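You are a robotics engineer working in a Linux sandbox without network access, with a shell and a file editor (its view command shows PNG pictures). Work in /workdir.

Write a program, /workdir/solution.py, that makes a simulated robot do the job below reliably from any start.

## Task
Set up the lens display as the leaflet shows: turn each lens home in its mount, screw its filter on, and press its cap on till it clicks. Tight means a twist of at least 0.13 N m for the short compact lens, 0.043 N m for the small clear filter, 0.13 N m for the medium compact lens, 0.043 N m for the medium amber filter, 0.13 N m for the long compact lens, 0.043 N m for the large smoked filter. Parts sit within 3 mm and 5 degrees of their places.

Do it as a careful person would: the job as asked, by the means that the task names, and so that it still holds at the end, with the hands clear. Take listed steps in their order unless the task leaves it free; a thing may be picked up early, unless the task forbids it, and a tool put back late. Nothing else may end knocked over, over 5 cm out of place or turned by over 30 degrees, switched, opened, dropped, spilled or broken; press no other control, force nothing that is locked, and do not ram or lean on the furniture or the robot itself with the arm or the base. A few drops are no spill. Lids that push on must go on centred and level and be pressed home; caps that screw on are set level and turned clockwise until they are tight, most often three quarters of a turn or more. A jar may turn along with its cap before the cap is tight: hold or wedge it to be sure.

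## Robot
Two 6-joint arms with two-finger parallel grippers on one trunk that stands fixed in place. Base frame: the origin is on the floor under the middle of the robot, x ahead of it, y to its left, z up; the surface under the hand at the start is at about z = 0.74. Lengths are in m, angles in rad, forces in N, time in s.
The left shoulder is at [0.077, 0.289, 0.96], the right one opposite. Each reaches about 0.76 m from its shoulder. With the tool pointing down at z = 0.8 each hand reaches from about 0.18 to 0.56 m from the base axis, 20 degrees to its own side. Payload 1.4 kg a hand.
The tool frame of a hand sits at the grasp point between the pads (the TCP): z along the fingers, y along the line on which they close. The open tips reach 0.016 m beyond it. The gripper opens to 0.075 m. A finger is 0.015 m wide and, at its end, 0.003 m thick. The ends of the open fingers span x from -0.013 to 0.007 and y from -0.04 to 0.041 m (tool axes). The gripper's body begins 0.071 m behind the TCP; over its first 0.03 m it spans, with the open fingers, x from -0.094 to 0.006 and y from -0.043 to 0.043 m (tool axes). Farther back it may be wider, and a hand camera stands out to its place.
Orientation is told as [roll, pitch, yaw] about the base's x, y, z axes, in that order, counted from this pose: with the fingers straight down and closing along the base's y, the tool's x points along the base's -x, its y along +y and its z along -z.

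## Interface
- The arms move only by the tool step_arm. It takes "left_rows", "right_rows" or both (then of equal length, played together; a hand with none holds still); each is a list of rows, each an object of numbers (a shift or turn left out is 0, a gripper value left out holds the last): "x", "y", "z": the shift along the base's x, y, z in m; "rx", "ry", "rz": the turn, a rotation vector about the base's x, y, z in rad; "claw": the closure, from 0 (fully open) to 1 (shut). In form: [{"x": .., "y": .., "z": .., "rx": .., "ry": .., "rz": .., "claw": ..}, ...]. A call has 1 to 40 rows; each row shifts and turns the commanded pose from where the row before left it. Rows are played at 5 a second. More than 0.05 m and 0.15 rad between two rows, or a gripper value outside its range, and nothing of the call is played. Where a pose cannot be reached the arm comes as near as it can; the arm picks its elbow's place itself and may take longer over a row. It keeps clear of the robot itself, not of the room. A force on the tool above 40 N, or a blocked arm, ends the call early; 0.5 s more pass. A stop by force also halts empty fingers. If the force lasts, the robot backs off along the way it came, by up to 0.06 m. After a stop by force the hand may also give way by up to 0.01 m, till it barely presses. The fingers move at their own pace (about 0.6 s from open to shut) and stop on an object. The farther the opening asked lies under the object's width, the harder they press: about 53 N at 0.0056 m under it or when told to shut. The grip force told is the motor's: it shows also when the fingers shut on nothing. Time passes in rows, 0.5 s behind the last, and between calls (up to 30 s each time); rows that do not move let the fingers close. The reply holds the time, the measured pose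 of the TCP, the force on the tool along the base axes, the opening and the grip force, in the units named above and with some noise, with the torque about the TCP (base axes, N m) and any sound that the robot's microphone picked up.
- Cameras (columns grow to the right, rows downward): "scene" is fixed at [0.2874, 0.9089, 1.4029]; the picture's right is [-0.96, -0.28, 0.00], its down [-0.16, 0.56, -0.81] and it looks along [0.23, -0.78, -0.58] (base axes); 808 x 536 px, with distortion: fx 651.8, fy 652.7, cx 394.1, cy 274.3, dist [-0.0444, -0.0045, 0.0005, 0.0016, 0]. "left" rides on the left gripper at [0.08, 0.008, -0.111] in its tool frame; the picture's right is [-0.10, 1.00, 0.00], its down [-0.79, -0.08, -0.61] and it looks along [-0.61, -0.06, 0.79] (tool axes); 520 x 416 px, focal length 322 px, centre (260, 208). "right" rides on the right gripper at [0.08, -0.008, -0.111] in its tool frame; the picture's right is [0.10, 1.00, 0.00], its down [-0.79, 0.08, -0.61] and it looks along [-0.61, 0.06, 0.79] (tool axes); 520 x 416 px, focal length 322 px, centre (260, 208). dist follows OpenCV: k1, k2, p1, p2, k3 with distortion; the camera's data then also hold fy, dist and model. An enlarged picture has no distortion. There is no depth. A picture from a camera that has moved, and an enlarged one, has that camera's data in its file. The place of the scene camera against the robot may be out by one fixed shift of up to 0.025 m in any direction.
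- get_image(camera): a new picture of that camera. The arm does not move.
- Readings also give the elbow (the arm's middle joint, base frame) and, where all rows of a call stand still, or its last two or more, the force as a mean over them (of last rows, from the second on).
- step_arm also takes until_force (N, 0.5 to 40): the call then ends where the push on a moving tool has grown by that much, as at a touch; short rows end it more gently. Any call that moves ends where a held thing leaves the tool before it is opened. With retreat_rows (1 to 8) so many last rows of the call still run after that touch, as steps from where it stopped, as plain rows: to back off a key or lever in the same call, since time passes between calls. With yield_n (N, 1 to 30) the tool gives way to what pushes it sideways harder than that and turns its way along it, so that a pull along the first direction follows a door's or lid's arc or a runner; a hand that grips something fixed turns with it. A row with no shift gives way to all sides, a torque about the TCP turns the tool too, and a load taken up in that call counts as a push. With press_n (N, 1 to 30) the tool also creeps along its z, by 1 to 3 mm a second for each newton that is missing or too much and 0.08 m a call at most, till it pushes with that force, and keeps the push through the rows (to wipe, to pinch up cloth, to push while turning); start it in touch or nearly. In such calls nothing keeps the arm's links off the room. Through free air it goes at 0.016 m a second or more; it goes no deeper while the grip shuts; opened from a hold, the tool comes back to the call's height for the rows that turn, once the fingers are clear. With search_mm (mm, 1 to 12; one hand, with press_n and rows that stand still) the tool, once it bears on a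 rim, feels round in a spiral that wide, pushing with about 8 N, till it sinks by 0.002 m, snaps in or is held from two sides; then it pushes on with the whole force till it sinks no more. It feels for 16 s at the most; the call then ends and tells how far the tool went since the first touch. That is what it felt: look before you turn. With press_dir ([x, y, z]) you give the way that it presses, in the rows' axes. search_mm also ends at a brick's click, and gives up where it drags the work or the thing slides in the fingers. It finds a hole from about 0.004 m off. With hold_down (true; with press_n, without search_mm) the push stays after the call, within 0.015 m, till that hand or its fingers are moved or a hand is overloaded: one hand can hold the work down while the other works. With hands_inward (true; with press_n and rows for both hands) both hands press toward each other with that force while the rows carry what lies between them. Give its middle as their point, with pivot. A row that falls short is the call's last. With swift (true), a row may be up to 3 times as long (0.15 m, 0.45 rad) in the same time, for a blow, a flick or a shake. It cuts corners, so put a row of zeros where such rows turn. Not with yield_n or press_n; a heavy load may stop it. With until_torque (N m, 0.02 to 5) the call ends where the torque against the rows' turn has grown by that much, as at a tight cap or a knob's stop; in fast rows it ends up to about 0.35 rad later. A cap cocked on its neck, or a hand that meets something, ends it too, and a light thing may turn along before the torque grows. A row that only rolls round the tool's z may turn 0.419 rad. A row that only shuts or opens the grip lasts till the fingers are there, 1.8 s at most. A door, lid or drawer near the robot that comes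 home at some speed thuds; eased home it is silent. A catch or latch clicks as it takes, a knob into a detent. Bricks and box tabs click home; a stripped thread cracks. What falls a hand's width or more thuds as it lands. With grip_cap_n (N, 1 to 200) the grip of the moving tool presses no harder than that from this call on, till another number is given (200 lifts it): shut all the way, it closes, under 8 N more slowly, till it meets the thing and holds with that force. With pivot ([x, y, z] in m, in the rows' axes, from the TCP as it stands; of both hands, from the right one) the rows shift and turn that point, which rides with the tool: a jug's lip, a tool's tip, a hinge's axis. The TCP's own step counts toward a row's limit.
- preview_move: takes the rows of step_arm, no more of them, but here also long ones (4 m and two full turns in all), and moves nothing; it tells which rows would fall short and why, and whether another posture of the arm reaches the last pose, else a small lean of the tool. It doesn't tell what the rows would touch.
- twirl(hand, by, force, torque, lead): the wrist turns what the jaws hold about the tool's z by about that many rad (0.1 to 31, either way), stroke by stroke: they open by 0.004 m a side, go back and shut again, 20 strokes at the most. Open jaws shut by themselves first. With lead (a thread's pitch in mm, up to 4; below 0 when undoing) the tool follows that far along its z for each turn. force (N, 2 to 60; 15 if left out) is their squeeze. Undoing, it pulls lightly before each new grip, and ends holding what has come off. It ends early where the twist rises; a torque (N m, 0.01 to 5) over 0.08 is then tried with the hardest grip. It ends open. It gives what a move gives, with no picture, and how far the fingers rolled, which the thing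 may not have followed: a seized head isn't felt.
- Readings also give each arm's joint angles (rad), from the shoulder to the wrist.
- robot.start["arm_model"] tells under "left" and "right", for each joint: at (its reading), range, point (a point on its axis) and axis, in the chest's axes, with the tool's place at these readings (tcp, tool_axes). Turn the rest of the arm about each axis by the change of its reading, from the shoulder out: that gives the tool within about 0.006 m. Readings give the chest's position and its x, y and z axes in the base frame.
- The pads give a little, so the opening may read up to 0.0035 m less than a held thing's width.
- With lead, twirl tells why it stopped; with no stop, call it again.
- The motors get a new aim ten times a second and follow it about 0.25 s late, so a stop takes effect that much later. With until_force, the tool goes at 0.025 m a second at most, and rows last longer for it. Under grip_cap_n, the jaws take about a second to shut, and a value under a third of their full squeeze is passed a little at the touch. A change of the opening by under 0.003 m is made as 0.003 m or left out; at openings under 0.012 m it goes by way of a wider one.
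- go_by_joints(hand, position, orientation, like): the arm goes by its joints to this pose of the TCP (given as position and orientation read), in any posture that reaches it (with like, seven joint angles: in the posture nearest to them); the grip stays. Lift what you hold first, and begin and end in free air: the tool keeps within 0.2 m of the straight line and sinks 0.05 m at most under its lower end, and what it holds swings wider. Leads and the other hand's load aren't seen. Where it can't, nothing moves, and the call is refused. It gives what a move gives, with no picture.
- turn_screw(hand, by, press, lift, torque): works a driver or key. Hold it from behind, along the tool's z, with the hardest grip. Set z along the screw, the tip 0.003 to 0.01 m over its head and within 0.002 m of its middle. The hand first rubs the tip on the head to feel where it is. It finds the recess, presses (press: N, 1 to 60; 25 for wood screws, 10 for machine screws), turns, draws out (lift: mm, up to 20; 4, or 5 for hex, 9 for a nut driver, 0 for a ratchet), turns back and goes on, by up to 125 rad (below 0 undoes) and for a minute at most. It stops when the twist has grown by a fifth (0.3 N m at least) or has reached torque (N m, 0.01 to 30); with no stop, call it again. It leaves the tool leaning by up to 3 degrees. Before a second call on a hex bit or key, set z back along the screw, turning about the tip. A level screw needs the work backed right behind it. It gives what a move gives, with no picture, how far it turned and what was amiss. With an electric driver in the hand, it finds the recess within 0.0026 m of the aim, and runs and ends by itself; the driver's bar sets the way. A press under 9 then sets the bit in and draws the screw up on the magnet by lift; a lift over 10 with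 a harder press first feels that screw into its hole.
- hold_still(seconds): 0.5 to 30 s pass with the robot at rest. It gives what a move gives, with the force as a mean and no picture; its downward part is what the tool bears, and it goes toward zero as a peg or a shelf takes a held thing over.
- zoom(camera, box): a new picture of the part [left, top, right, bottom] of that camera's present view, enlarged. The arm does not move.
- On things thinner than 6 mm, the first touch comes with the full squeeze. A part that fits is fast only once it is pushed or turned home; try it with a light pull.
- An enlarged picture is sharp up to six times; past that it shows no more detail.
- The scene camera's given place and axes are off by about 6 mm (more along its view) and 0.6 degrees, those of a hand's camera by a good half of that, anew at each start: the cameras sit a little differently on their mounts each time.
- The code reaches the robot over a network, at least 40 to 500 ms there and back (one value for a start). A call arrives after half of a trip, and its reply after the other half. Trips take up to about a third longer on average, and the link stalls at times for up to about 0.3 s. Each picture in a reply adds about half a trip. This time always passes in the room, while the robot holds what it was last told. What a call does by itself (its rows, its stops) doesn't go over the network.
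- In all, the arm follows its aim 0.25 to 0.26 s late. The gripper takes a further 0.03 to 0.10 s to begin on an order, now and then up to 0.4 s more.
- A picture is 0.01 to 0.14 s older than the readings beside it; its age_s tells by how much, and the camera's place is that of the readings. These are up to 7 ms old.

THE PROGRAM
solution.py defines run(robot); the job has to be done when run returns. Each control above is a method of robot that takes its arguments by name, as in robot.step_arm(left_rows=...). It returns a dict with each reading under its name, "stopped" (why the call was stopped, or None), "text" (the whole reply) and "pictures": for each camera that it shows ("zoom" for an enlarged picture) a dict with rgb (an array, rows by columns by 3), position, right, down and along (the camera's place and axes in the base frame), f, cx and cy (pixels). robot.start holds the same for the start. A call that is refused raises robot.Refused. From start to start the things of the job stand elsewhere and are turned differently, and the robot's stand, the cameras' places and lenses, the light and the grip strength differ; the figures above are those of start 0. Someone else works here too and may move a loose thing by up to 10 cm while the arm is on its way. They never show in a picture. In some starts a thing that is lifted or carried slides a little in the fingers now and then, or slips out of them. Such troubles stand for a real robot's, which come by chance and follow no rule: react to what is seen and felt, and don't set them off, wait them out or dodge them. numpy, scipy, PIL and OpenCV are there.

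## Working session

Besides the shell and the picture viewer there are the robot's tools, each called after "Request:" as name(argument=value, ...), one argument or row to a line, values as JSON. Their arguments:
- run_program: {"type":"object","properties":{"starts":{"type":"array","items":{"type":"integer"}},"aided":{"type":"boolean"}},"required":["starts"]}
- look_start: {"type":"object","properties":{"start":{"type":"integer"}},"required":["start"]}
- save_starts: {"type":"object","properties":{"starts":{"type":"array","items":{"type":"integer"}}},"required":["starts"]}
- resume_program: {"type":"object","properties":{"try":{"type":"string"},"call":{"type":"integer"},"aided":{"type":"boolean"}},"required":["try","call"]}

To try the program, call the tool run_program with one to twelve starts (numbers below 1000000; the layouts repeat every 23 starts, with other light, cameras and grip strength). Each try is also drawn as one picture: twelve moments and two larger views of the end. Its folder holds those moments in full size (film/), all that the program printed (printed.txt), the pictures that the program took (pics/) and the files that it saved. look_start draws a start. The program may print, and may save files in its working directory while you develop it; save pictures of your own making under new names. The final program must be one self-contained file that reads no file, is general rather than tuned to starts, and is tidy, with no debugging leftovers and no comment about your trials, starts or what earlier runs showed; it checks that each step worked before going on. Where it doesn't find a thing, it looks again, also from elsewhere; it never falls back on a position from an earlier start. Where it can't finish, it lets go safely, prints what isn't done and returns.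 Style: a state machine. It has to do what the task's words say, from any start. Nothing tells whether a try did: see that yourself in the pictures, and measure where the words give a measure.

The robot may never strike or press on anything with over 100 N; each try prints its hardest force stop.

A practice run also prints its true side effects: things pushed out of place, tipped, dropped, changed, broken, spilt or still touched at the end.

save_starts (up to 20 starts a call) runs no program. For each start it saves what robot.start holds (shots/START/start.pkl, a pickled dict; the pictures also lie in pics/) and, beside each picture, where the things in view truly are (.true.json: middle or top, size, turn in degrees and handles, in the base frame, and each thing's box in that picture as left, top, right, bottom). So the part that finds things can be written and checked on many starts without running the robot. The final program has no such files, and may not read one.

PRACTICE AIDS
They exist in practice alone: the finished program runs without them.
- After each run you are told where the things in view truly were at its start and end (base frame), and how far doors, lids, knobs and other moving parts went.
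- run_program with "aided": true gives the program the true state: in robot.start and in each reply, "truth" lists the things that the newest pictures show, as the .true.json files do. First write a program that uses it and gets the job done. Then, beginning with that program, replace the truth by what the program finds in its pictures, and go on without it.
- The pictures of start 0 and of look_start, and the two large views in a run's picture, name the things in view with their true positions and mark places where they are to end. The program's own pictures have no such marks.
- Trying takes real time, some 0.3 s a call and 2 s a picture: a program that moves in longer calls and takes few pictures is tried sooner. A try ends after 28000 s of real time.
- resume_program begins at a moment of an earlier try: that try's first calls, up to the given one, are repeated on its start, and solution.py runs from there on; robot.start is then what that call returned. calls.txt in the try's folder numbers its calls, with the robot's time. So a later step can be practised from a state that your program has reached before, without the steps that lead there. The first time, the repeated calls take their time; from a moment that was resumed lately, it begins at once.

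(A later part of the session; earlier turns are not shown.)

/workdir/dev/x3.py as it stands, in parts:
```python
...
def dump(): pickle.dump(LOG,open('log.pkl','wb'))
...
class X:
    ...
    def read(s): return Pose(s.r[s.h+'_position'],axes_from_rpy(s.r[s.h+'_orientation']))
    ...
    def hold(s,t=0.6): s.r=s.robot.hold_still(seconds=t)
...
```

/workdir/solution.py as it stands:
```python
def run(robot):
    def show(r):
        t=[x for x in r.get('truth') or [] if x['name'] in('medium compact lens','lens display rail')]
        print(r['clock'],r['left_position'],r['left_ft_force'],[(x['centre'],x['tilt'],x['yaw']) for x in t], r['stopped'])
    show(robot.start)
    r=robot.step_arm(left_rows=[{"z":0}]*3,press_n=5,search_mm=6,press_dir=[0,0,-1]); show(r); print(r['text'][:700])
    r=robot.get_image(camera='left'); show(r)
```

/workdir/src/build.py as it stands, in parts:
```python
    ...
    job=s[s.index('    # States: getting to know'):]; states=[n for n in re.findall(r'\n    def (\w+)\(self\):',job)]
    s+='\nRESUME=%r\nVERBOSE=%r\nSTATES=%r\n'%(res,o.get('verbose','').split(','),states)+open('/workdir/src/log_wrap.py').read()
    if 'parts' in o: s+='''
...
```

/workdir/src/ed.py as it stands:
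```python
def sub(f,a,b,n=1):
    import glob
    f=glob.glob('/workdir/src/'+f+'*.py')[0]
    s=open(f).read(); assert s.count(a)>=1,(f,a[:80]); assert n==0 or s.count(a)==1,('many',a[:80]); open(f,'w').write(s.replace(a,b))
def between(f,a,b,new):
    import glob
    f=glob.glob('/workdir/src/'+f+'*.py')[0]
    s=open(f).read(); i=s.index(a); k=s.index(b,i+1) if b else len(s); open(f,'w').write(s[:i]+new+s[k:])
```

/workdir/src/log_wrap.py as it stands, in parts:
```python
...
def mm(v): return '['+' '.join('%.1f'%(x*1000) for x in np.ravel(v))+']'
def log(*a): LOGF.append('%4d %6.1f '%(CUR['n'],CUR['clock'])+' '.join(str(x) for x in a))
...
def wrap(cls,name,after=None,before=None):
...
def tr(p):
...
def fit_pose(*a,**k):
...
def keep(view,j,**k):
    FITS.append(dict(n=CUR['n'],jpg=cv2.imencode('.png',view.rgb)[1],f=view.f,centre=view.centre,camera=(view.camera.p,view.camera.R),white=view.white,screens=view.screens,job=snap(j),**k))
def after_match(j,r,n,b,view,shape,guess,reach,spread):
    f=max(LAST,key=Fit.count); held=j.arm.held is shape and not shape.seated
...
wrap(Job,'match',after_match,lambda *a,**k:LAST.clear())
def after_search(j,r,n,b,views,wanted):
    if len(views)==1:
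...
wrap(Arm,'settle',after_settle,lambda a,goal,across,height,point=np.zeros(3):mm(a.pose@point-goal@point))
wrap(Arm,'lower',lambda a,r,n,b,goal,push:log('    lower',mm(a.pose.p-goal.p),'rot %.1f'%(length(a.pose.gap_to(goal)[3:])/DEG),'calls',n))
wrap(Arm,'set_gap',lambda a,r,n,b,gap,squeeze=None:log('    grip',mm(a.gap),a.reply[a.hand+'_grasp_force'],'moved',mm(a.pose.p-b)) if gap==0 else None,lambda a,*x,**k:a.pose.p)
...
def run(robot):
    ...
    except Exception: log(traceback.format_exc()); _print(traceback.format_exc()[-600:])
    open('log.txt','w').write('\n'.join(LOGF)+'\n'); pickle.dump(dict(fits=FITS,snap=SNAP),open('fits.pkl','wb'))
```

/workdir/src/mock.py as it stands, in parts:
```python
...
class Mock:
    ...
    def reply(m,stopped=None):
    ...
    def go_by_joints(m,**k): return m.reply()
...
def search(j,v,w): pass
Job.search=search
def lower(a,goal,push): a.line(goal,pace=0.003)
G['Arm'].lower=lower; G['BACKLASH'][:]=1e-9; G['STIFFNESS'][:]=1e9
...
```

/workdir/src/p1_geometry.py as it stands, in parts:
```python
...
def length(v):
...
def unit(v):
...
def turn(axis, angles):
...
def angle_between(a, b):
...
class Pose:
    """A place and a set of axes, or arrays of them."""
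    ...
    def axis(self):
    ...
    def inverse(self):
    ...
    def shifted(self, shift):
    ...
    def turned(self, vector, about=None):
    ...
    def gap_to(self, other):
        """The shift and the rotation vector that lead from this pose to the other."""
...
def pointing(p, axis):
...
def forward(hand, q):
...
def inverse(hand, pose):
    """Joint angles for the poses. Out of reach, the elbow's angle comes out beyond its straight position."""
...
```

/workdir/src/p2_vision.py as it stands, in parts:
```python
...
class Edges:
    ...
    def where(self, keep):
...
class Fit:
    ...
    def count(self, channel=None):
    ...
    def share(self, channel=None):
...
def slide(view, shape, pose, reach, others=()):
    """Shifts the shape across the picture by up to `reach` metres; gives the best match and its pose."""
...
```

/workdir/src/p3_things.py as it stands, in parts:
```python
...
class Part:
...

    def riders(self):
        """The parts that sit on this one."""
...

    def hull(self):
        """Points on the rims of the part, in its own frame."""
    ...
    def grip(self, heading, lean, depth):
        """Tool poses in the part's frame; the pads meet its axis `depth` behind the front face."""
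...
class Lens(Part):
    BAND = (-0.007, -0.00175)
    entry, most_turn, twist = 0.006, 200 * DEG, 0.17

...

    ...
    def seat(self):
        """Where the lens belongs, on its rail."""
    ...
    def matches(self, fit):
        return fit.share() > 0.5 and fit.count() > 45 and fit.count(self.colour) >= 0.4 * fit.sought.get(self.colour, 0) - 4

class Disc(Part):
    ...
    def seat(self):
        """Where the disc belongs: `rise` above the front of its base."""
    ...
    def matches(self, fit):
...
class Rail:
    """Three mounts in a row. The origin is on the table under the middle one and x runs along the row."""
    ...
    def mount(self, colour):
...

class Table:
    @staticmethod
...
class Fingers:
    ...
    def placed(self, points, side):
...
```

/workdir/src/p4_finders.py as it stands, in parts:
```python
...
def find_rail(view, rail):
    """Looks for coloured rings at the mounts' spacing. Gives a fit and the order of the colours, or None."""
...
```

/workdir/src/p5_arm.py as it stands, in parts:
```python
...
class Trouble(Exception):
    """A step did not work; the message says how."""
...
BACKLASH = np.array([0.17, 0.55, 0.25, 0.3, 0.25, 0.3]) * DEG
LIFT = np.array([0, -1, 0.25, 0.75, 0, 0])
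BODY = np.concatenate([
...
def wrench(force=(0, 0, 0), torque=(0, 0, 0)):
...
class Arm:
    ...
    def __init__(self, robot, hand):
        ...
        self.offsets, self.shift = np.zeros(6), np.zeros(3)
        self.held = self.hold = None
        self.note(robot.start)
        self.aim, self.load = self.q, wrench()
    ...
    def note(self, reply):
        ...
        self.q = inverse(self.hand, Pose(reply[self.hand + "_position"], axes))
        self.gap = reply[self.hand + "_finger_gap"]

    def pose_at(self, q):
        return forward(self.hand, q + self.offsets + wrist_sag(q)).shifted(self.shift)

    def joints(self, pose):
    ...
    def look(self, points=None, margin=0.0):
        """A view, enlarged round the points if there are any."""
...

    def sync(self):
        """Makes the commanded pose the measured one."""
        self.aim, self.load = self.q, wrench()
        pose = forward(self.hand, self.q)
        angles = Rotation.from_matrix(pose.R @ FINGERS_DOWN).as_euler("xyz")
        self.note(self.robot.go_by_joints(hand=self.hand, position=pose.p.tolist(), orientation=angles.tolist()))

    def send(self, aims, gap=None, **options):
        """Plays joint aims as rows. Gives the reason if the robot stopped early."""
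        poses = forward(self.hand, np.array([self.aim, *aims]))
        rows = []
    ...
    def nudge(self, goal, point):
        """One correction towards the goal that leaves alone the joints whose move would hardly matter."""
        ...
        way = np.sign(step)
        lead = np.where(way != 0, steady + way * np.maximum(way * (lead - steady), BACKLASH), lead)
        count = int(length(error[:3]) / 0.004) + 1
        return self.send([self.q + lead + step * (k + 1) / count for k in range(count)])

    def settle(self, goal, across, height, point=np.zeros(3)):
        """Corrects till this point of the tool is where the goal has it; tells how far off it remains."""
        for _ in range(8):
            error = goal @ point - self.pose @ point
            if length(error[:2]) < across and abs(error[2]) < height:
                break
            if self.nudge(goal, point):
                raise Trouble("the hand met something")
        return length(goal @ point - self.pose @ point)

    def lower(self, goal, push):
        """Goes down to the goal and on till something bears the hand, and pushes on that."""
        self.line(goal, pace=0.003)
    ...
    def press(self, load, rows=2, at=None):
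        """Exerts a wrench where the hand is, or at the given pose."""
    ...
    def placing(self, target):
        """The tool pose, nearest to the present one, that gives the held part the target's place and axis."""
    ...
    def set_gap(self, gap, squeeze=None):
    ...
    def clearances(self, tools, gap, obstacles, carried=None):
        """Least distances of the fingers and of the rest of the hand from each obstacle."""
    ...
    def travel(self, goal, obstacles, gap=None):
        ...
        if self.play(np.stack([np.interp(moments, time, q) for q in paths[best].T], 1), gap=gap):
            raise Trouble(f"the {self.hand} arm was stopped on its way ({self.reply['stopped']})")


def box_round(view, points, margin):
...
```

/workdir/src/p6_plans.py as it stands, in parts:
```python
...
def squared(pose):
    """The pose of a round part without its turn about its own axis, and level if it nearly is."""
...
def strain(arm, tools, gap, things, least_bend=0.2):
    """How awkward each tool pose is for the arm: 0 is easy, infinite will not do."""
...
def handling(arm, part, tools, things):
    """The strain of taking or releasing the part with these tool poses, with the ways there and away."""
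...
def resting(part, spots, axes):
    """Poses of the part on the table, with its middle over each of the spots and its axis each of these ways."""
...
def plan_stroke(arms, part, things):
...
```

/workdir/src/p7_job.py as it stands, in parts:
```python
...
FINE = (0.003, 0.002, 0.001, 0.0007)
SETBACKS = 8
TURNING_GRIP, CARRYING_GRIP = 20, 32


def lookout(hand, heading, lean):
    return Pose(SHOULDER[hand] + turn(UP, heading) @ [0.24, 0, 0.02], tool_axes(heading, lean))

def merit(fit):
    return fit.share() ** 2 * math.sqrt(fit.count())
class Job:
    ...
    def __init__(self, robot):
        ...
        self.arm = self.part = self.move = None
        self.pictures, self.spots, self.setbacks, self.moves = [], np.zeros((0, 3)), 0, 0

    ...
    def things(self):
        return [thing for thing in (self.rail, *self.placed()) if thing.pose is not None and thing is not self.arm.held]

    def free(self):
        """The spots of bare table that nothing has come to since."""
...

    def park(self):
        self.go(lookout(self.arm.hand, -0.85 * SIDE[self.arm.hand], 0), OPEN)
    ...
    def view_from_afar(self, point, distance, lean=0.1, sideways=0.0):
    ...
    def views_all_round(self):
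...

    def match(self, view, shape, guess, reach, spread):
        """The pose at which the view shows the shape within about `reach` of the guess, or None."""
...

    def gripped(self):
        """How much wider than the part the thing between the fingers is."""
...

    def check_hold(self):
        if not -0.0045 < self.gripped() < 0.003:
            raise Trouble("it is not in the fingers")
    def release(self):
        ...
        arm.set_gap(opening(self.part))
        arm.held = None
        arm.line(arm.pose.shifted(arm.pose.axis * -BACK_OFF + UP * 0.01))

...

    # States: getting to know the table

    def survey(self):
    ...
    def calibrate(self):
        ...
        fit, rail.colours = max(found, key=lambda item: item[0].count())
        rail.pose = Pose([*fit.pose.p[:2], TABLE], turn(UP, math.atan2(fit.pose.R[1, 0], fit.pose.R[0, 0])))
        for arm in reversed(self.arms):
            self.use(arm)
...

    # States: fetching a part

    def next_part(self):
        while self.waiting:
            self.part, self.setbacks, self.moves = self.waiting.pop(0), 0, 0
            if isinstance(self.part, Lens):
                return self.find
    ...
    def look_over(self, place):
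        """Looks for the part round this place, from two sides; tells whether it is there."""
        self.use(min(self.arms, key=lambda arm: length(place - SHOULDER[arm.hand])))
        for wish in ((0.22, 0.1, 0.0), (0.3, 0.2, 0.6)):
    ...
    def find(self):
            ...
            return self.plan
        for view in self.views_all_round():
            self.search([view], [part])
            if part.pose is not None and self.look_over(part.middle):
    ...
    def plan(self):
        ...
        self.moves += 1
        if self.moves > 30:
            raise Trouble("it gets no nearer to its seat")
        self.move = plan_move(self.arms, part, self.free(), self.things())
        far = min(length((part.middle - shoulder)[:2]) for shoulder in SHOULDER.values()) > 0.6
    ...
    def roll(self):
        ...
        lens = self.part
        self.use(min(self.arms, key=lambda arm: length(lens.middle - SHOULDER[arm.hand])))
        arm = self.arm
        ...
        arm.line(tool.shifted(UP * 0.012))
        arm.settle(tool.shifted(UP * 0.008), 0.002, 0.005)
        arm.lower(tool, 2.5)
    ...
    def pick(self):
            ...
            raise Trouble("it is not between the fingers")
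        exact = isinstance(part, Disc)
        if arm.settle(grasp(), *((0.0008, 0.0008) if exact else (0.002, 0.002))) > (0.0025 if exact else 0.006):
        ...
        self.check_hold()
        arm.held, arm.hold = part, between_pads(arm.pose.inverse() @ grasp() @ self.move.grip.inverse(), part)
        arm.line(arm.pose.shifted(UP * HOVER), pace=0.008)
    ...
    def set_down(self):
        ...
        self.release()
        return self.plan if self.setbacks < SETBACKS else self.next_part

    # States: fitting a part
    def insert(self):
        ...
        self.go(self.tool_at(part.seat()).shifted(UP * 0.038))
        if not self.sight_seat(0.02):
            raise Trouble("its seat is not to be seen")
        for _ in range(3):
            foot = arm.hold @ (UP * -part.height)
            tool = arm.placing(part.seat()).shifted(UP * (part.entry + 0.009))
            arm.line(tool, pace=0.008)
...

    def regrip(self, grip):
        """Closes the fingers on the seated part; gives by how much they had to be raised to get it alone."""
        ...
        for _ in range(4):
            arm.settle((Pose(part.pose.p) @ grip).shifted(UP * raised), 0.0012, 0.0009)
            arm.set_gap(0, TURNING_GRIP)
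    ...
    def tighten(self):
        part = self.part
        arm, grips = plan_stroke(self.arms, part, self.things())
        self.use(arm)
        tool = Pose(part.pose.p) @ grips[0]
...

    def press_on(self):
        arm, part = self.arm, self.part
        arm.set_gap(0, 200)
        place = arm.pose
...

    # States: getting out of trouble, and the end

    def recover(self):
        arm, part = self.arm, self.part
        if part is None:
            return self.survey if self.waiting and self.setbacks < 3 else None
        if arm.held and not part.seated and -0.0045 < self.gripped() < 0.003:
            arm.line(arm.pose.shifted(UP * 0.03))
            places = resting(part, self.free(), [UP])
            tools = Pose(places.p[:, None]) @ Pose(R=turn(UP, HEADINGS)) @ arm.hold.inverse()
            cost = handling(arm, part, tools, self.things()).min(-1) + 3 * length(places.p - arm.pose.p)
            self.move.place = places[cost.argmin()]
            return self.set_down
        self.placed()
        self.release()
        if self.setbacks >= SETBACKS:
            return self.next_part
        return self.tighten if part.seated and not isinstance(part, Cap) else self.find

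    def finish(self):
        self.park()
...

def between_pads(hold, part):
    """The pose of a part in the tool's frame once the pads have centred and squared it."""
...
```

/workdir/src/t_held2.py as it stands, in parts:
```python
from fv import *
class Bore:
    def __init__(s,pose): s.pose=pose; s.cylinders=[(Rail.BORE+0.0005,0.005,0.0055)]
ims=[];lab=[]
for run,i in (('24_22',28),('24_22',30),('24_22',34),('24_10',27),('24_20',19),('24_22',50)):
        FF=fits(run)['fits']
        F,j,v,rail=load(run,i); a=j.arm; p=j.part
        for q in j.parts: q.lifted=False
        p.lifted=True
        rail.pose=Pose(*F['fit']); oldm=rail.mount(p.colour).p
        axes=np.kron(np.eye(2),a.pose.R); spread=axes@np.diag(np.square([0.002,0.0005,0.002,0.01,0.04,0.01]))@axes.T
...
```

View /workdir/v/a.png

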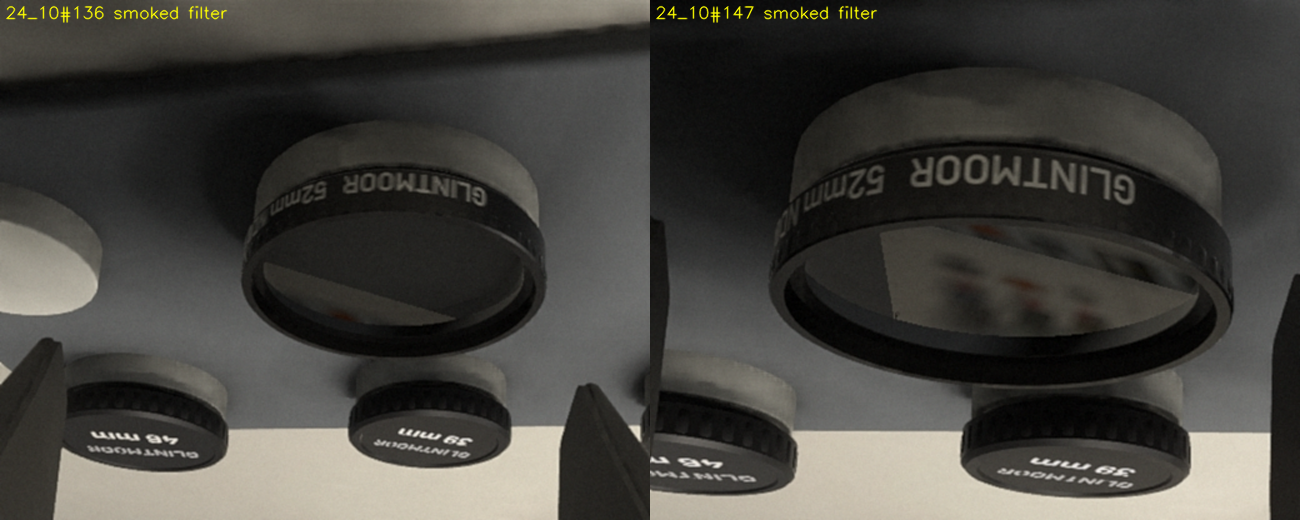

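```bash
cd /workdir/src; cp -r /workdir/src /workdir/src_bak_030; python - <<'E'
from ed import *
# ---- arm
sub('p5','''        self.held = self.hold = None
''','''        self.held = self.hold = self.sound = None
''')
sub('p5','''        self.gap = reply[self.hand + "_finger_gap"]
''','''        self.gap = reply[self.hand + "_finger_gap"]
        for line in reply["text"].splitlines():
            if line.startswith("heard:"):
                self.sound = line.split()[-1]
''')
between('p5','    def sync(self):','    def send(','''    def sync(self):
        """Gives the aim as a whole pose, for the robot's sum of the rows drifts away from it."""
        pose = forward(self.hand, self.aim)
        angles = Rotation.from_matrix(pose.R @ FINGERS_DOWN).as_euler("xyz")
        self.note(self.robot.go_by_joints(hand=self.hand, position=pose.p.tolist(), orientation=angles.tolist(),
                                          like=self.reply[self.hand + "_joint angles"]))
        if self.reply["stopped"]:
            self.aim, self.load = self.q, wrench()

''')
sub('p5','''        lead = np.where(way != 0, steady + way * np.maximum(way * (lead - steady), BACKLASH), lead)
''','''        lead = np.where(way != 0, steady + way * np.maximum(way * (lead - steady), BACKLASH), lead)
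        lead = np.clip(lead, steady - MOST_LEAD, steady + MOST_LEAD)
''')
sub('p5','LIFT = np.array','MOST_LEAD = BACKLASH + 1.3 * DEG\nLIFT = np.array')
between('p5','    def settle(','    def lower(','''    def settle(self, goal, across, height, point=np.zeros(3)):
        """Corrects till this point of the tool is where the goal has it, within limits that widen if the joints
        keep sticking and slipping."""
        for tries in range(30):
            error, slack = goal @ point - self.pose @ point, max(1, tries / 10)
            if length(error[:2]) < across * slack and abs(error[2]) < height * math.sqrt(slack):
                return
            if self.nudge(goal, point):
                break
        raise Trouble("the hand does not get to its place")

''')
sub('p5','''            raise Trouble(f"the {self.hand} arm was stopped on its way ({self.reply['stopped']})")
''','''            raise Trouble(f"the {self.hand} arm was stopped on its way ({self.reply['stopped']})")
        self.sync()
''')
# ---- things
sub('p3','''    def riders(self):''','''    def lens(self):
        """The lens that this part is, or belongs on."""
        return self.base.lens() if isinstance(self.base, Part) else self

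    def riders(self):''')
sub('p3','''    entry, most_turn, twist = 0.006, 200 * DEG, 0.17''','''    entry, slack, most_turn, twist = 0.006, 0, 200 * DEG, 0.17''')
sub('p3','''        return fit.share() > 0.5 and fit.count() > 45 and fit.count(self.colour) >= 0.4 * fit.sought.get(self.colour, 0) - 4''',
'''        return (fit.share() > (0.4 if self.lifted else 0.5) and fit.count() > 45
                and fit.count(self.colour) >= 0.4 * fit.sought.get(self.colour, 0) - 4)''')
sub('p3','''class Table:''','''class Bore:
    """The dark hole of a mount, against which a lens's outline does not show."""
    cylinders = [(Rail.BORE + 0.0005, 0.005, 0.0055)]

    def __init__(self, pose):
        self.pose = pose


class Table:''')
# ---- job
between('p7','    def match(self','    def gripped(','''    def match(self, view, shape, guess, reach, spread, tilts=(np.zeros(3),)):
        """The best fit of the shape within about `reach` of the guess, which may also be tilted in these ways."""
        others = [part for part in self.placed()
                  if part is not shape and not (isinstance(shape, Lens) and part in shape.riders())]
        if isinstance(shape, Lens) and shape.lifted:
            others.append(Bore(self.rail.mount(shape.colour)))
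        ray = unit(guess.p - view.camera.p)
        starts = [slide(view, shape, guess.shifted(ray * depth).turned(tilt), reach, others)[1]
                  for depth in ((0, -0.008, 0.008) if reach > 0.01 else (0,)) for tilt in tilts]
        return max((fit_pose([view], shape, start, FINE, spread, others, guess) for start in starts), key=Fit.count)

    def sight(self, part, reach):
        """Looks at a loose part from close by and corrects its pose; tells whether it is there."""
        view = self.arm.look(part.pose @ part.hull(), reach + 0.006)
        guess = squared(part.pose)
        tilt = 0.02 if isinstance(part, Disc) and guess.axis[2] == 1 else 0.15
        fit = self.match(view, part, guess, reach, np.array([0.012, 0.012, 0.012, tilt, tilt, 0.15]))
        if part.matches(fit):
            part.pose = fit.pose
        return part.matches(fit)

    def view_seat(self, margin):
        """An enlarged view of the lens that the part belongs on, or of its bare mount."""
        lens = self.part.lens()
        points = (lens.pose if lens.seated else lens.seat()) @ (lens.hull() * [1.2, 1.2, 1])
        if not lens.seated:
            points = points[points[:, 2] < TABLE + 0.03]
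        return self.arm.look(np.concatenate([points, self.part.seat() @ (SPOKES * self.part.radius)]), margin)

    def match_seat(self, view, reach):
        lens, give = self.part.lens(), 0.008 if reach > 0.01 else 0.002
        shape = lens if lens.seated else self.rail
        return shape, self.match(view, shape, shape.pose, reach, np.array([give, give, give, 0.01, 0.01, 0.02]))

    def sight_seat(self, reach):
        """Corrects the place of the display from a close look at the part's seat; tells whether that is there."""
        shape, fit = self.match_seat(self.view_seat(reach + 0.004), reach)
        if shape.matches(fit):
            lens = self.part.lens()
            near = shape.pose.inverse() @ (lens.pose.p if lens.seated else self.rail.mount(lens.colour).p)
            shift = fit.pose @ near - shape.pose @ near
            for thing in (self.rail, *(part for part in self.parts if part.seated)):
                thing.pose = thing.pose.shifted(shift)
        return shape.matches(fit)

    def sight_held(self):
        """Corrects the pose of the part in the hand, which may have slid or swivelled on the pads."""
        arm, part = self.arm, self.part
        self.check_hold()
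        axes = np.kron(np.eye(2), arm.pose.R)
        for reach, give, swivels in ((0.005, 0.002, (0, -3, 3)), (0.028, 0.015, (0, -4, 4, -12, 12, -24, 24))):
            guess = arm.pose @ arm.hold
            view = arm.look(guess @ part.hull(), reach + 0.003)
            spread = axes @ np.diag(np.square([give, 0.0005, give, 0.01, 20 * give, 0.01])) @ axes.T
            fit = self.match(view, part, guess, reach, spread, np.outer(swivels, arm.pose.R[:, 1]) * DEG)
            if part.matches(fit):
                arm.hold = arm.pose.inverse() @ fit.pose
                return True
        return False

    def sits(self):
        """Looks whether the part is on its seat, and takes note of that."""
        part, shares = self.part, []
        place = part.pose
        self.use(self.nearest_arm(part.seat().p))
        part.pose, part.seated = part.seat(), True
        seen = self.view_from_afar(part.pose.p - UP * 0.02, 0.2, 0.35) and self.sight_seat(0.02)
        if seen and isinstance(part, Disc):
            view = self.view_seat(0.008)
            for part.seated, part.pose in ((False, None), (True, part.seat())):
                shares.append(self.match_seat(view, 0.003)[1].share())
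        part.seated = bool(seen) and shares == sorted(shares)
        if not part.seated:
            part.pose = place
        return part.seated

''')
sub('p7','''    def park(self):''','''    def nearest_arm(self, point):
        return min(self.arms, key=lambda arm: length(point - SHOULDER[arm.hand]))

    def park(self):''')
sub('p7','self.use(min(self.arms, key=lambda arm: length(place - SHOULDER[arm.hand])))','self.use(self.nearest_arm(place))')
sub('p7','self.use(min(self.arms, key=lambda arm: length(lens.middle - SHOULDER[arm.hand])))','self.use(self.nearest_arm(lens.middle))')
sub('p7','''        arm.held = None
''','''        arm.held, self.part.lifted = None, False
''')
sub('p7','''    # States: getting to know the table
''','''    def hover_over(self, tool):
        """A pose above this one and, if there is room, beyond it, so that the held part does not hide its seat."""
        arm, things = self.arm, self.things()
        beyond = unit((tool.p - (tool @ arm.mount).p) * [1, 1, 0])
        tools = tool.shifted(UP * HOVER + np.outer([0.035, 0.02, 0], beyond))
        clear = arm.clearances(tools, arm.gap, things, arm.hold @ arm.held.hull())[0].min(-1)
        usable = (strain(arm, tools, arm.gap, things, least_bend=0.1) < 1.5) & (clear > 0.015)
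        return tools[usable.argmax() if usable.any() else -1]

    # States: getting to know the table
''')
sub('p7','''        self.pictures, self.spots, self.setbacks, self.moves = [], np.zeros((0, 3)), 0, 0''','''        self.pictures, self.spots = [], np.zeros((0, 3))
        self.setbacks = self.moves = self.tries = 0''')
sub('p7','''            self.part, self.setbacks, self.moves = self.waiting.pop(0), 0, 0
''','''            self.part = self.waiting.pop(0)
            self.setbacks = self.moves = self.tries = 0
''')
sub('p7','''        for view in self.views_all_round():
            self.search([view], [part])''','''        if self.tries and self.sits():
            return self.seated
        for view in self.views_all_round():
            self.search([view], [part])''')
sub('p7','''        if self.moves > 30:
            raise''','''        if self.moves > 30:
            self.setbacks = max(self.setbacks, SETBACKS)
            raise''')
between('p7','        exact = isinstance(part, Disc)','    def regrip(','''        arm.settle(grasp(), *((0.0015, 0.0008) if isinstance(part, Disc) else (0.002, 0.002)))
        arm.set_gap(0, CARRYING_GRIP)
        self.check_hold()
        arm.held, arm.hold = part, between_pads(arm.pose.inverse() @ grasp() @ self.move.grip.inverse(), part)
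        part.lifted = True
        arm.line(arm.pose.shifted(UP * HOVER), pace=0.008)
        self.check_hold()
        return self.insert if self.move.place is None else self.set_down

    def set_down(self):
        arm, part, place = self.arm, self.part, self.move.place
        self.go(self.tool_at(place).shifted(UP * HOVER))
        self.sight_held()
        arm.line(arm.placing(place).shifted(UP * 0.012))
        arm.lower(arm.placing(place).shifted(UP * 0.003), 2)
        self.check_hold()
        part.pose = pointing((arm.pose @ arm.hold).p, place.axis)
        self.release()
        return self.plan if self.setbacks < SETBACKS else self.next_part

    # States: fitting a part

    def insert(self):
        """Lowers the part into its seat. After a miss it aims a little to one side, then to another."""
        arm, part = self.arm, self.part
        self.go(self.hover_over(self.tool_at(part.seat())))
        if not self.sight_held():
            raise Trouble("it is not to be seen in the hand")
        if not self.sight_seat(0.02):
            self.display_lost = True
            raise Trouble("its seat is not to be seen")
        aside = turn(UP, math.atan2(*(arm.pose.p - (arm.pose @ arm.mount).p)[1::-1])) @ SEEK[self.tries % len(SEEK)]
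        self.tries += 1
        foot, rim = arm.hold @ (UP * -part.height), aside + UP * (part.slack + part.entry)
        arm.line(arm.placing(part.seat()).shifted(rim + UP * 0.025))
        arm.line(arm.placing(part.seat()).shifted(rim + UP * 0.009), pace=0.008)
        self.check_hold()
        self.sight_seat(0.004)
        tool = arm.placing(part.seat())
        arm.line(tool.shifted(rim + UP * 0.003), pace=0.003)
        arm.settle(tool.shifted(rim + UP * 0.002), 0.0007, 0.0015, foot)
        arm.sound = None
        arm.lower(tool.shifted(aside + UP * part.slack), 4)
        self.check_hold()
        if isinstance(part, Cap):
            return self.press_on
        miss = (arm.pose @ arm.hold) @ (UP * -part.height) - part.seat() @ (UP * (part.slack - part.height))
        if abs(miss[2]) > 0.003 or length(miss[:2]) > 0.0035:
            return self.withdraw
        part.pose, part.seated = part.seat(), True
        self.release()
        return self.tighten

    def withdraw(self):
        self.arm.line(self.arm.pose.shifted(UP * 0.025), pace=0.005)
        if self.tries % 4 == 0:
            raise Trouble("it does not go into its seat")
        return self.insert

    def press_on(self):
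        """Presses the cap, harder step by step, till it is heard to snap in, and once more to be sure it is home."""
        arm, part = self.arm, self.part
        place = arm.pose
        for force in CAP_FORCES:
            snapped = arm.sound in SNAPS
            if arm.press(wrench(UP * -force), at=place) or snapped:
                break
        arm.press(wrench(), rows=2)
        if arm.sound not in SNAPS:
            return self.withdraw
        part.seated = True
        self.release()
        part.seated = part.done = arm.sound in SNAPS
        return self.next_part if part.done else self.find

    def seated(self):
        """Goes on with a part that was found on its seat. A cap is taken again, to be pressed on."""
        if isinstance(self.part, Cap):
            self.part.seated = False
            return self.plan
        return self.tighten

''')
sub('p7','''TURNING_GRIP, CARRYING_GRIP = 20, 32
''','''TURNING_GRIP, CARRYING_GRIP = 20, 32
CAP_FORCES, SNAPS = (7, 10, 13, 16, 19), ("snap", "click")
SEEK = np.array([[0, 0, 0], [0, 0, 0], [-1, 0, 0], [1, 0, 0], [0, 0, 0], [0, 1, 0], [0, -1, 0], [-1.6, 0, 0]]) * 0.0016
''')
sub('p7','SETBACKS = 8','SETBACKS = 10')
sub('p7','''        arm.settle(tool.shifted(UP * 0.008), 0.002, 0.005)''','''        arm.settle(tool.shifted(UP * 0.008), 0.003, 0.005)''')
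sub('p7','''0.0012, 0.0009)''','''0.0014, 0.0008)''')
sub('p7','''        arm, grips = plan_stroke(self.arms, part, self.things())
''','''        self.placed()
        arm, grips = plan_stroke(self.arms, part, self.things())
''')
sub('p7','''        if not self.sight_seat(0.02):
            raise Trouble("it is not to be seen on its seat")
        arm.line((Pose(part.pose.p) @ grips[0]).shifted(UP * 0.004), pace=0.008)
        self.sight_seat(0.004)
''','''        if not self.sight_seat(0.02):
            raise Trouble("it is not to be seen on its seat")
        arm.line((Pose(self.place_of(part)) @ grips[0]).shifted(UP * 0.004), pace=0.008)
        self.sight_seat(0.004)
''' if False else '''        if not self.sight_seat(0.02):
            raise Trouble("it is not to be seen on its seat")
        arm.line((Pose(part.pose.p) @ grips[0]).shifted(UP * 0.004), pace=0.008)
        self.sight_seat(0.004)
''')
between('p7','    def press_on(self):\n        arm, part = self.arm, self.part\n        arm.set_gap(0, 200)','    def finish(','''    # States: getting out of trouble, and the end

    def recover(self):
        arm, part = self.arm, self.part
        if part is None:
            return self.survey if self.waiting and self.setbacks < 3 else None
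        if arm.held and not part.seated and self.holds() and len(self.free()):
            arm.line(arm.pose.shifted(UP * 0.03))
            places = resting(part, self.free(), [UP])
            tools = Pose(places.p[:, None]) @ Pose(R=turn(UP, HEADINGS)) @ arm.hold.inverse()
            cost = handling(arm, part, tools, self.things()).min(-1) + 3 * length(places.p - arm.pose.p)
            self.move.place = places[cost.argmin()]
            return self.set_down
        self.placed()
        self.release()
        if self.setbacks >= SETBACKS:
            return self.next_part
        return self.seated if part.seated and self.sits() else self.find

''')
sub('p7','''    def check_hold(self):
        if not -0.0045 < self.gripped() < 0.003:''','''    def holds(self):
        return -0.0045 < self.gripped() < 0.003

    def check_hold(self):
        if not self.holds():''')
sub('p7','''        return self.plan if self.setbacks < SETBACKS else self.next_part
''','''        if self.setbacks >= SETBACKS:
            return self.next_part
        return self.find_display if self.display_lost else self.plan
''')
sub('p7','''        self.setbacks = self.moves = self.tries = 0

    def run''','''        self.setbacks = self.moves = self.tries = 0
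        self.display_lost = False

    def run''')
sub('p7','''    # States: fetching a part
''','''    def find_display(self):
        """Looks for the rail, which is not where it was, and moves what is known of it and its lenses there."""
        rail = self.rail
        self.use(self.nearest_arm(rail.pose.p))
        nearby = (self.arm.look() for wish in RAIL_VIEWS if self.view_from_afar(rail.pose.p, *wish))
        for view in itertools.chain(nearby, self.views_all_round()):
            found = find_rail(view, Rail())
            if found:
                rail.pose, rail.colours = levelled(found[0].pose), found[1]
                for lens in self.parts[:3]:
                    if lens.seated:
                        lens.pose = lens.seat()
                break
        self.display_lost = False
        return self.find

    # States: fetching a part
''')
sub('p7','''        rail.pose = Pose([*fit.pose.p[:2], TABLE], turn(UP, math.atan2(fit.pose.R[1, 0], fit.pose.R[0, 0])))
''','''        rail.pose = levelled(fit.pose)
''')
sub('p7','''def merit(fit):''','''def levelled(pose):
    return Pose([*pose.p[:2], TABLE], turn(UP, math.atan2(pose.R[1, 0], pose.R[0, 0])))


def merit(fit):''')
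sub('p7','between_pads(arm.pose.inverse() @ grasp() @ self.move.grip.inverse(), part)','between_pads(arm.pose.inverse() @ grasp() @ self.move.grip.inverse())')
sub('p7','def between_pads(hold, part):','def between_pads(hold):')
E
python - <<'E'
s=open('/workdir/src/log_wrap.py').read()
a=s.index('def after_match'); b=s.index('def after_search')
s=s[:a]+'''def after_match(j,f,n,b,view,shape,guess,reach,spread,tilts=()):
    held=j.arm.held is shape and not shape.seated; ok=shape.matches(f)
    log('    match#%d'%len(FITS),shape.name,'held' if held else '','OK' if ok else 'FAIL','%.2f %d'%(f.share(),f.count()),'d',mm(f.pose.p-guess.p),'tilt %.1f'%(angle_between(f.pose.axis,guess.axis)/DEG))
    keep(view,j,kind='match',shape=shape.name,guess=(guess.p,guess.R),fit=(f.pose.p,f.pose.R),reach=reach,spread=spread,ok=ok,truth=dict(TRUTH))
wrap(Job,'match',after_match,lambda *a,**k:LAST.clear())
LEADS=[]
wrap(Arm,'nudge',lambda a,r,n,b,goal,point:LEADS.append((CUR['n'],a.hand,b,a.q,a.aim-a.give(a.q,a.load),a.pose@point-goal@point)),lambda a,*x:a.q)
def after_sync(a,r,n,b):
    if length(a.pose.p-b[0].p)>0.002: log('    sync moved',mm(a.pose.p-b[0].p),'lead',(b[1]/DEG).round(1),((a.aim-a.q)/DEG).round(1))
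wrap(Arm,'sync',after_sync,lambda a:(a.pose,a.aim-a.q))
wrap(Job,'sits',lambda j,r,n,b:log('    sits',r))
'''+s[b:]
s=s.replace("pickle.dump(dict(fits=FITS,snap=SNAP)","pickle.dump(dict(fits=FITS,snap=SNAP,leads=LEADS)")
s=s.replace("log('    lower',mm(a.pose.p-goal.p),'rot %.1f'%(length(a.pose.gap_to(goal)[3:])/DEG),'calls',n)","log('    lower',mm(a.pose.p-goal.p),'rot %.1f'%(length(a.pose.gap_to(goal)[3:])/DEG),'calls',n,tr(a.held) if a.held else '')")
open('/workdir/src/log_wrap.py','w').write(s)
E
python build.py && cat mock.py | head -70
```

```text
1980 lines
import sys,os,subprocess
subprocess.run([sys.executable,'/workdir/src/build.py'])
from t12 import *
import t12
src=open('/workdir/solution.py').read(); G={}; exec(compile(src,'solution.py','exec'),G); os.chdir('/tmp')
s=int(sys.argv[1]); P,T=B[s]; _,_,spots=bed(s); Pose=G['Pose']
class Mock:
    class Refused(Exception): pass
    def __init__(m):
        m.start=st; m.pose={h:G['Arm'](FakeRobot(st),h).pose for h in SIDE}; m.pose={h:G['forward'](h,G['inverse'](h,readpose(st,h))) for h in SIDE}; m.gap={h:0.075 for h in SIDE}; m.t=0; m.mount={h:m.pose[h].inverse()@G['camera_of'](st['pictures'][h]) for h in SIDE}; m.k=0
    def reply(m,stopped=None):
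        r=dict(stopped=stopped,text='click',clock=m.t)
        for h in SIDE: r.update({h+'_position':m.pose[h].p,h+'_orientation':Rotation.from_matrix(m.pose[h].R@FINGERS_DOWN).as_euler('xyz'),h+'_finger_gap':m.gap[h],h+'_wrist_torque':[0,0,0.3],h+'_ft_force':[0,0,0],h+'_grasp_force':0})
        return r
    def go_by_joints(m,**k): return m.reply()
    def step_arm(m,left_rows=None,right_rows=None,**o):
        h='left' if left_rows else 'right'; j=J and J[0]; assert 1<=len(left_rows or right_rows)<=40
        for r in left_rows or right_rows:
            d=np.array([r[k] for k in ('x','y','z','rx','ry','rz')]); assert length(d[:3])<=0.05 and length(d[3:])<=0.15; m.pose[h]=m.pose[h].moved(d); m.t+=0.2
            if 'claw' in r: m.gap[h]=0.075*(1-r['claw']) if r['claw']<1 else 2*j.part.radius-0.0005
        m.t+=0.7; m.k+='until_torque' in o
        return m.reply('torque' if 'until_torque' in o and m.k%3==0 else None)
    def get_image(m,camera):
        c=m.pose[camera]@m.mount[camera]; p=dict(st['pictures'][camera]); p.update(position=c.p,right=c.R[:,0],down=c.R[:,1],along=c.R[:,2]); return dict(pictures={camera:p,'zoom':p})
    def zoom(m,camera,box): assert 0<=box[0]<box[2]<=520 and 0<=box[1]<box[3]<=416,box; return m.get_image(camera)
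J=[]; Job=G['Job']
def calibrate(j):
    J.append(j); j.rail.pose=Pose(*P['rail']); j.rail.colours=('yellow','green','blue'); j.spots=spots
    for p in j.parts: p.pose=Pose(*P[p.name])
    j.view_from_afar(j.rail.pose.p,0.28,-0.2,0.9)
    return j.next_part
Job.calibrate=calibrate; G['calibrate_camera']=lambda *a:None; Job.match=lambda j,v,sh,g,r,sp:g; G['looks_like']=lambda *a:True
def search(j,v,w): pass
Job.search=search
def lower(a,goal,push): a.line(goal,pace=0.003)
G['Arm'].lower=lower; G['BACKLASH'][:]=1e-9; G['STIFFNESS'][:]=1e9
G['run'](Mock()); print(G['LOGF'][-1])
```

```bash
cd /workdir/src; wc -l p*.py *.py | tail -40; cat p1_*.py
```

```text
    37 mock.py
   162 p1_geometry.py
   228 p2_vision.py
   262 p3_things.py
   168 p4_finders.py
   292 p5_arm.py
   188 p6_plans.py
   556 p7_job.py
    23 t1.py
    21 t10.py
    11 t11.py
    31 t12.py
    13 t13.py
    16 t14.py
    11 t15.py
    16 t16.py
     8 t17.py
    10 t18.py
    13 t2.py
    30 t3.py
    21 t3b.py
    10 t3c.py
    15 t4.py
    18 t5.py
    14 t6.py
    19 t7.py
     9 t8.py
     9 t9.py
    14 t_bias.py
    31 t_dim.py
    23 t_dim2.py
    12 t_face.py
    20 t_held.py
    19 t_held2.py
     6 t_mount.py
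     6 t_q.py
     5 t_seat.py
     7 t_v.py
    31 x_fric.py
  4557 total
"""Sets up the lens display: lenses into their mounts, filters screwed on, caps pressed on.

Every part is found with the hand cameras by laying a model of its edges over the pictures. The arms are soft
and their readings a little off, so each grasp and each insertion is corrected by a look from close by.
"""
import itertools
import math
from functools import cached_property

import cv2
import numpy as np
from scipy.optimize import least_squares
from scipy.spatial.transform import Rotation

# ---------------------------------------------------------------------------------------------------------------
# Geometry
# ---------------------------------------------------------------------------------------------------------------

TABLE = 0.74
X, Y, UP = np.eye(3)
DEG = math.pi / 180


def length(v):
    return np.linalg.norm(v, axis=-1)


def unit(v):
    v = np.asarray(v, float)
    return v / np.maximum(length(v), 1e-12)[..., None]


def rot(v):
    """Rotation matrices from rotation vectors."""
    v = np.array(v, float)
    return Rotation.from_rotvec(v.reshape(-1, 3)).as_matrix().reshape(v.shape + (3,))


def turn(axis, angles):
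    return rot(np.multiply.outer(angles, axis))


def rotvec(R):
    return Rotation.from_matrix(R.reshape(-1, 3, 3)).as_rotvec().reshape(R.shape[:-1])


def angle_between(a, b):
    return np.arctan2(length(np.cross(a, b)), (a * b).sum(-1))


def swing(a, b):
    """The rotation vector of the shortest turn from direction a to direction b."""
    normal = np.cross(a, b)
    return (unit(normal) if length(normal) > 1e-9 else X) * angle_between(a, b)


def spokes(count):
    angles = np.arange(count) * 2 * math.pi / count
    return np.stack([np.cos(angles), np.sin(angles), 0 * angles], 1)


def grid(*axes):
    """All combinations of the given values, one flat array for each axis."""
    return [a.ravel() for a in np.meshgrid(*axes, indexing="ij")]


class Pose:
    """A place and a set of axes, or arrays of them."""

    def __init__(self, p=(0, 0, 0), R=np.eye(3)):
        p, R = np.array(p, float), np.array(R, float)
        count = np.broadcast_shapes(p.shape[:-1], R.shape[:-2])
        self.p, self.R = np.broadcast_to(p, count + (3,)), np.broadcast_to(R, count + (3, 3))

    def __matmul__(self, other):
        if isinstance(other, Pose):
            return Pose(self.p + (self.R @ other.p[..., None])[..., 0], self.R @ other.R)
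        other = np.asarray(other, float)
        if other.ndim == 1:
            return self.p + self.R @ other
        return self.p[..., None, :] + other @ self.R.swapaxes(-1, -2)

    def __getitem__(self, index):
        return Pose(self.p[index], self.R[index])

    @property
    def axis(self):
        return self.R[..., 2]

    def inverse(self):
        back = self.R.swapaxes(-1, -2)
        return Pose(-(back @ self.p[..., None])[..., 0], back)

    def shifted(self, shift):
        return Pose(self.p + shift, self.R)

    def turned(self, vector, about=None):
        about = self.p if about is None else about
        return Pose(about, rot(vector)) @ self.shifted(-about)

    def gap_to(self, other):
        """The shift and the rotation vector that lead from this pose to the other."""
        return np.concatenate([other.p - self.p, rotvec(other.R @ self.R.swapaxes(-1, -2))], -1)

    def moved(self, step):
        return Pose(self.p + step[..., :3], rot(step[..., 3:]) @ self.R)


def pointing(p, axis):
    return Pose(p, rot(swing(UP, axis)))


# ---------------------------------------------------------------------------------------------------------------
# Arm kinematics
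# ---------------------------------------------------------------------------------------------------------------

SIDE = {"left": -1.0, "right": 1.0}
SHOULDER = {hand: np.array([0.06, -0.3 * side, 0.96]) for hand, side in SIDE.items()}
FINGERS_DOWN = np.diag([-1.0, 1.0, -1.0])
HIP, UPPER_ARM, FOREARM, WRIST, ELBOW_ZERO = 0.02, 0.264, 0.25224, 0.0739, 0.2402
WRIST_TO_TCP = np.array([0.044, 0, 0.1664])
JOINT_LOW = np.array([-2.583, -1.535, ELBOW_ZERO, -1.535, 0.035, -2.059])
JOINT_HIGH = np.array([3.019, 2.059, 3.054, 1.535, 3.106, 2.059])


def tool_axes(heading, lean):
    """Axes of a tool whose fingers lean from straight down towards the heading."""
    return turn(UP, heading) @ turn(Y, -np.asarray(lean)) @ FINGERS_DOWN


def forward(hand, q):
    side = SIDE[hand]
    heading, upper, fore, wrist = side * q[..., 0], q[..., 1], q[..., 1:3].sum(-1) - ELBOW_ZERO, q[..., 1:4].sum(-1)
    out = HIP + UPPER_ARM * np.sin(upper) + FOREARM * np.sin(fore) + WRIST * np.sin(wrist)
    rise = UPPER_ARM * np.cos(upper) + FOREARM * np.cos(fore) + WRIST * np.cos(wrist)
    R = (turn(UP, heading) @ turn(Y, wrist - math.pi) @ turn(X, side * (math.pi / 2 - q[..., 4]))
         @ FINGERS_DOWN @ turn(UP, side * q[..., 5]))
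    centre = np.stack([out * np.cos(heading), out * np.sin(heading), rise], -1)
    return Pose(SHOULDER[hand] + centre + R @ WRIST_TO_TCP, R)


def inverse(hand, pose):
    """Joint angles for the poses. Out of reach, the elbow's angle comes out beyond its straight position."""
    side = SIDE[hand]
    centre = pose.p - pose.R @ WRIST_TO_TCP - SHOULDER[hand]
    heading = np.arctan2(centre[..., 1], centre[..., 0])
    local = turn(UP, -heading) @ pose.R
    sway = np.arcsin(np.clip(local[..., 1, 2], -1, 1))
    wrist = np.arctan2(local[..., 0, 2], local[..., 2, 2]) % (2 * math.pi)
    roll = (turn(Y, wrist - math.pi) @ turn(X, sway) @ FINGERS_DOWN).swapaxes(-1, -2) @ local
    out, rise = length(centre[..., :2]) - HIP - WRIST * np.sin(wrist), centre[..., 2] - WRIST * np.cos(wrist)
    cosine = (out ** 2 + rise ** 2 - UPPER_ARM ** 2 - FOREARM ** 2) / (2 * UPPER_ARM * FOREARM)
    bend = np.arccos(np.clip(cosine, -1, 1))
    upper = np.arctan2(out, rise) - np.arctan2(FOREARM * np.sin(bend), UPPER_ARM + FOREARM * np.cos(bend))
    elbow = bend + ELBOW_ZERO - np.maximum(cosine - 1, 0)
    return np.stack([side * heading, upper, elbow, wrist - upper - elbow, math.pi / 2 - side * sway,
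                     side * np.arctan2(roll[..., 1, 0], roll[..., 0, 0])], -1)


def jacobian(hand, q):
    q = np.asarray(q)[..., None, :]
    return forward(hand, q).gap_to(forward(hand, q + 1e-5 * np.eye(6))).swapaxes(-1, -2) / 1e-5
```

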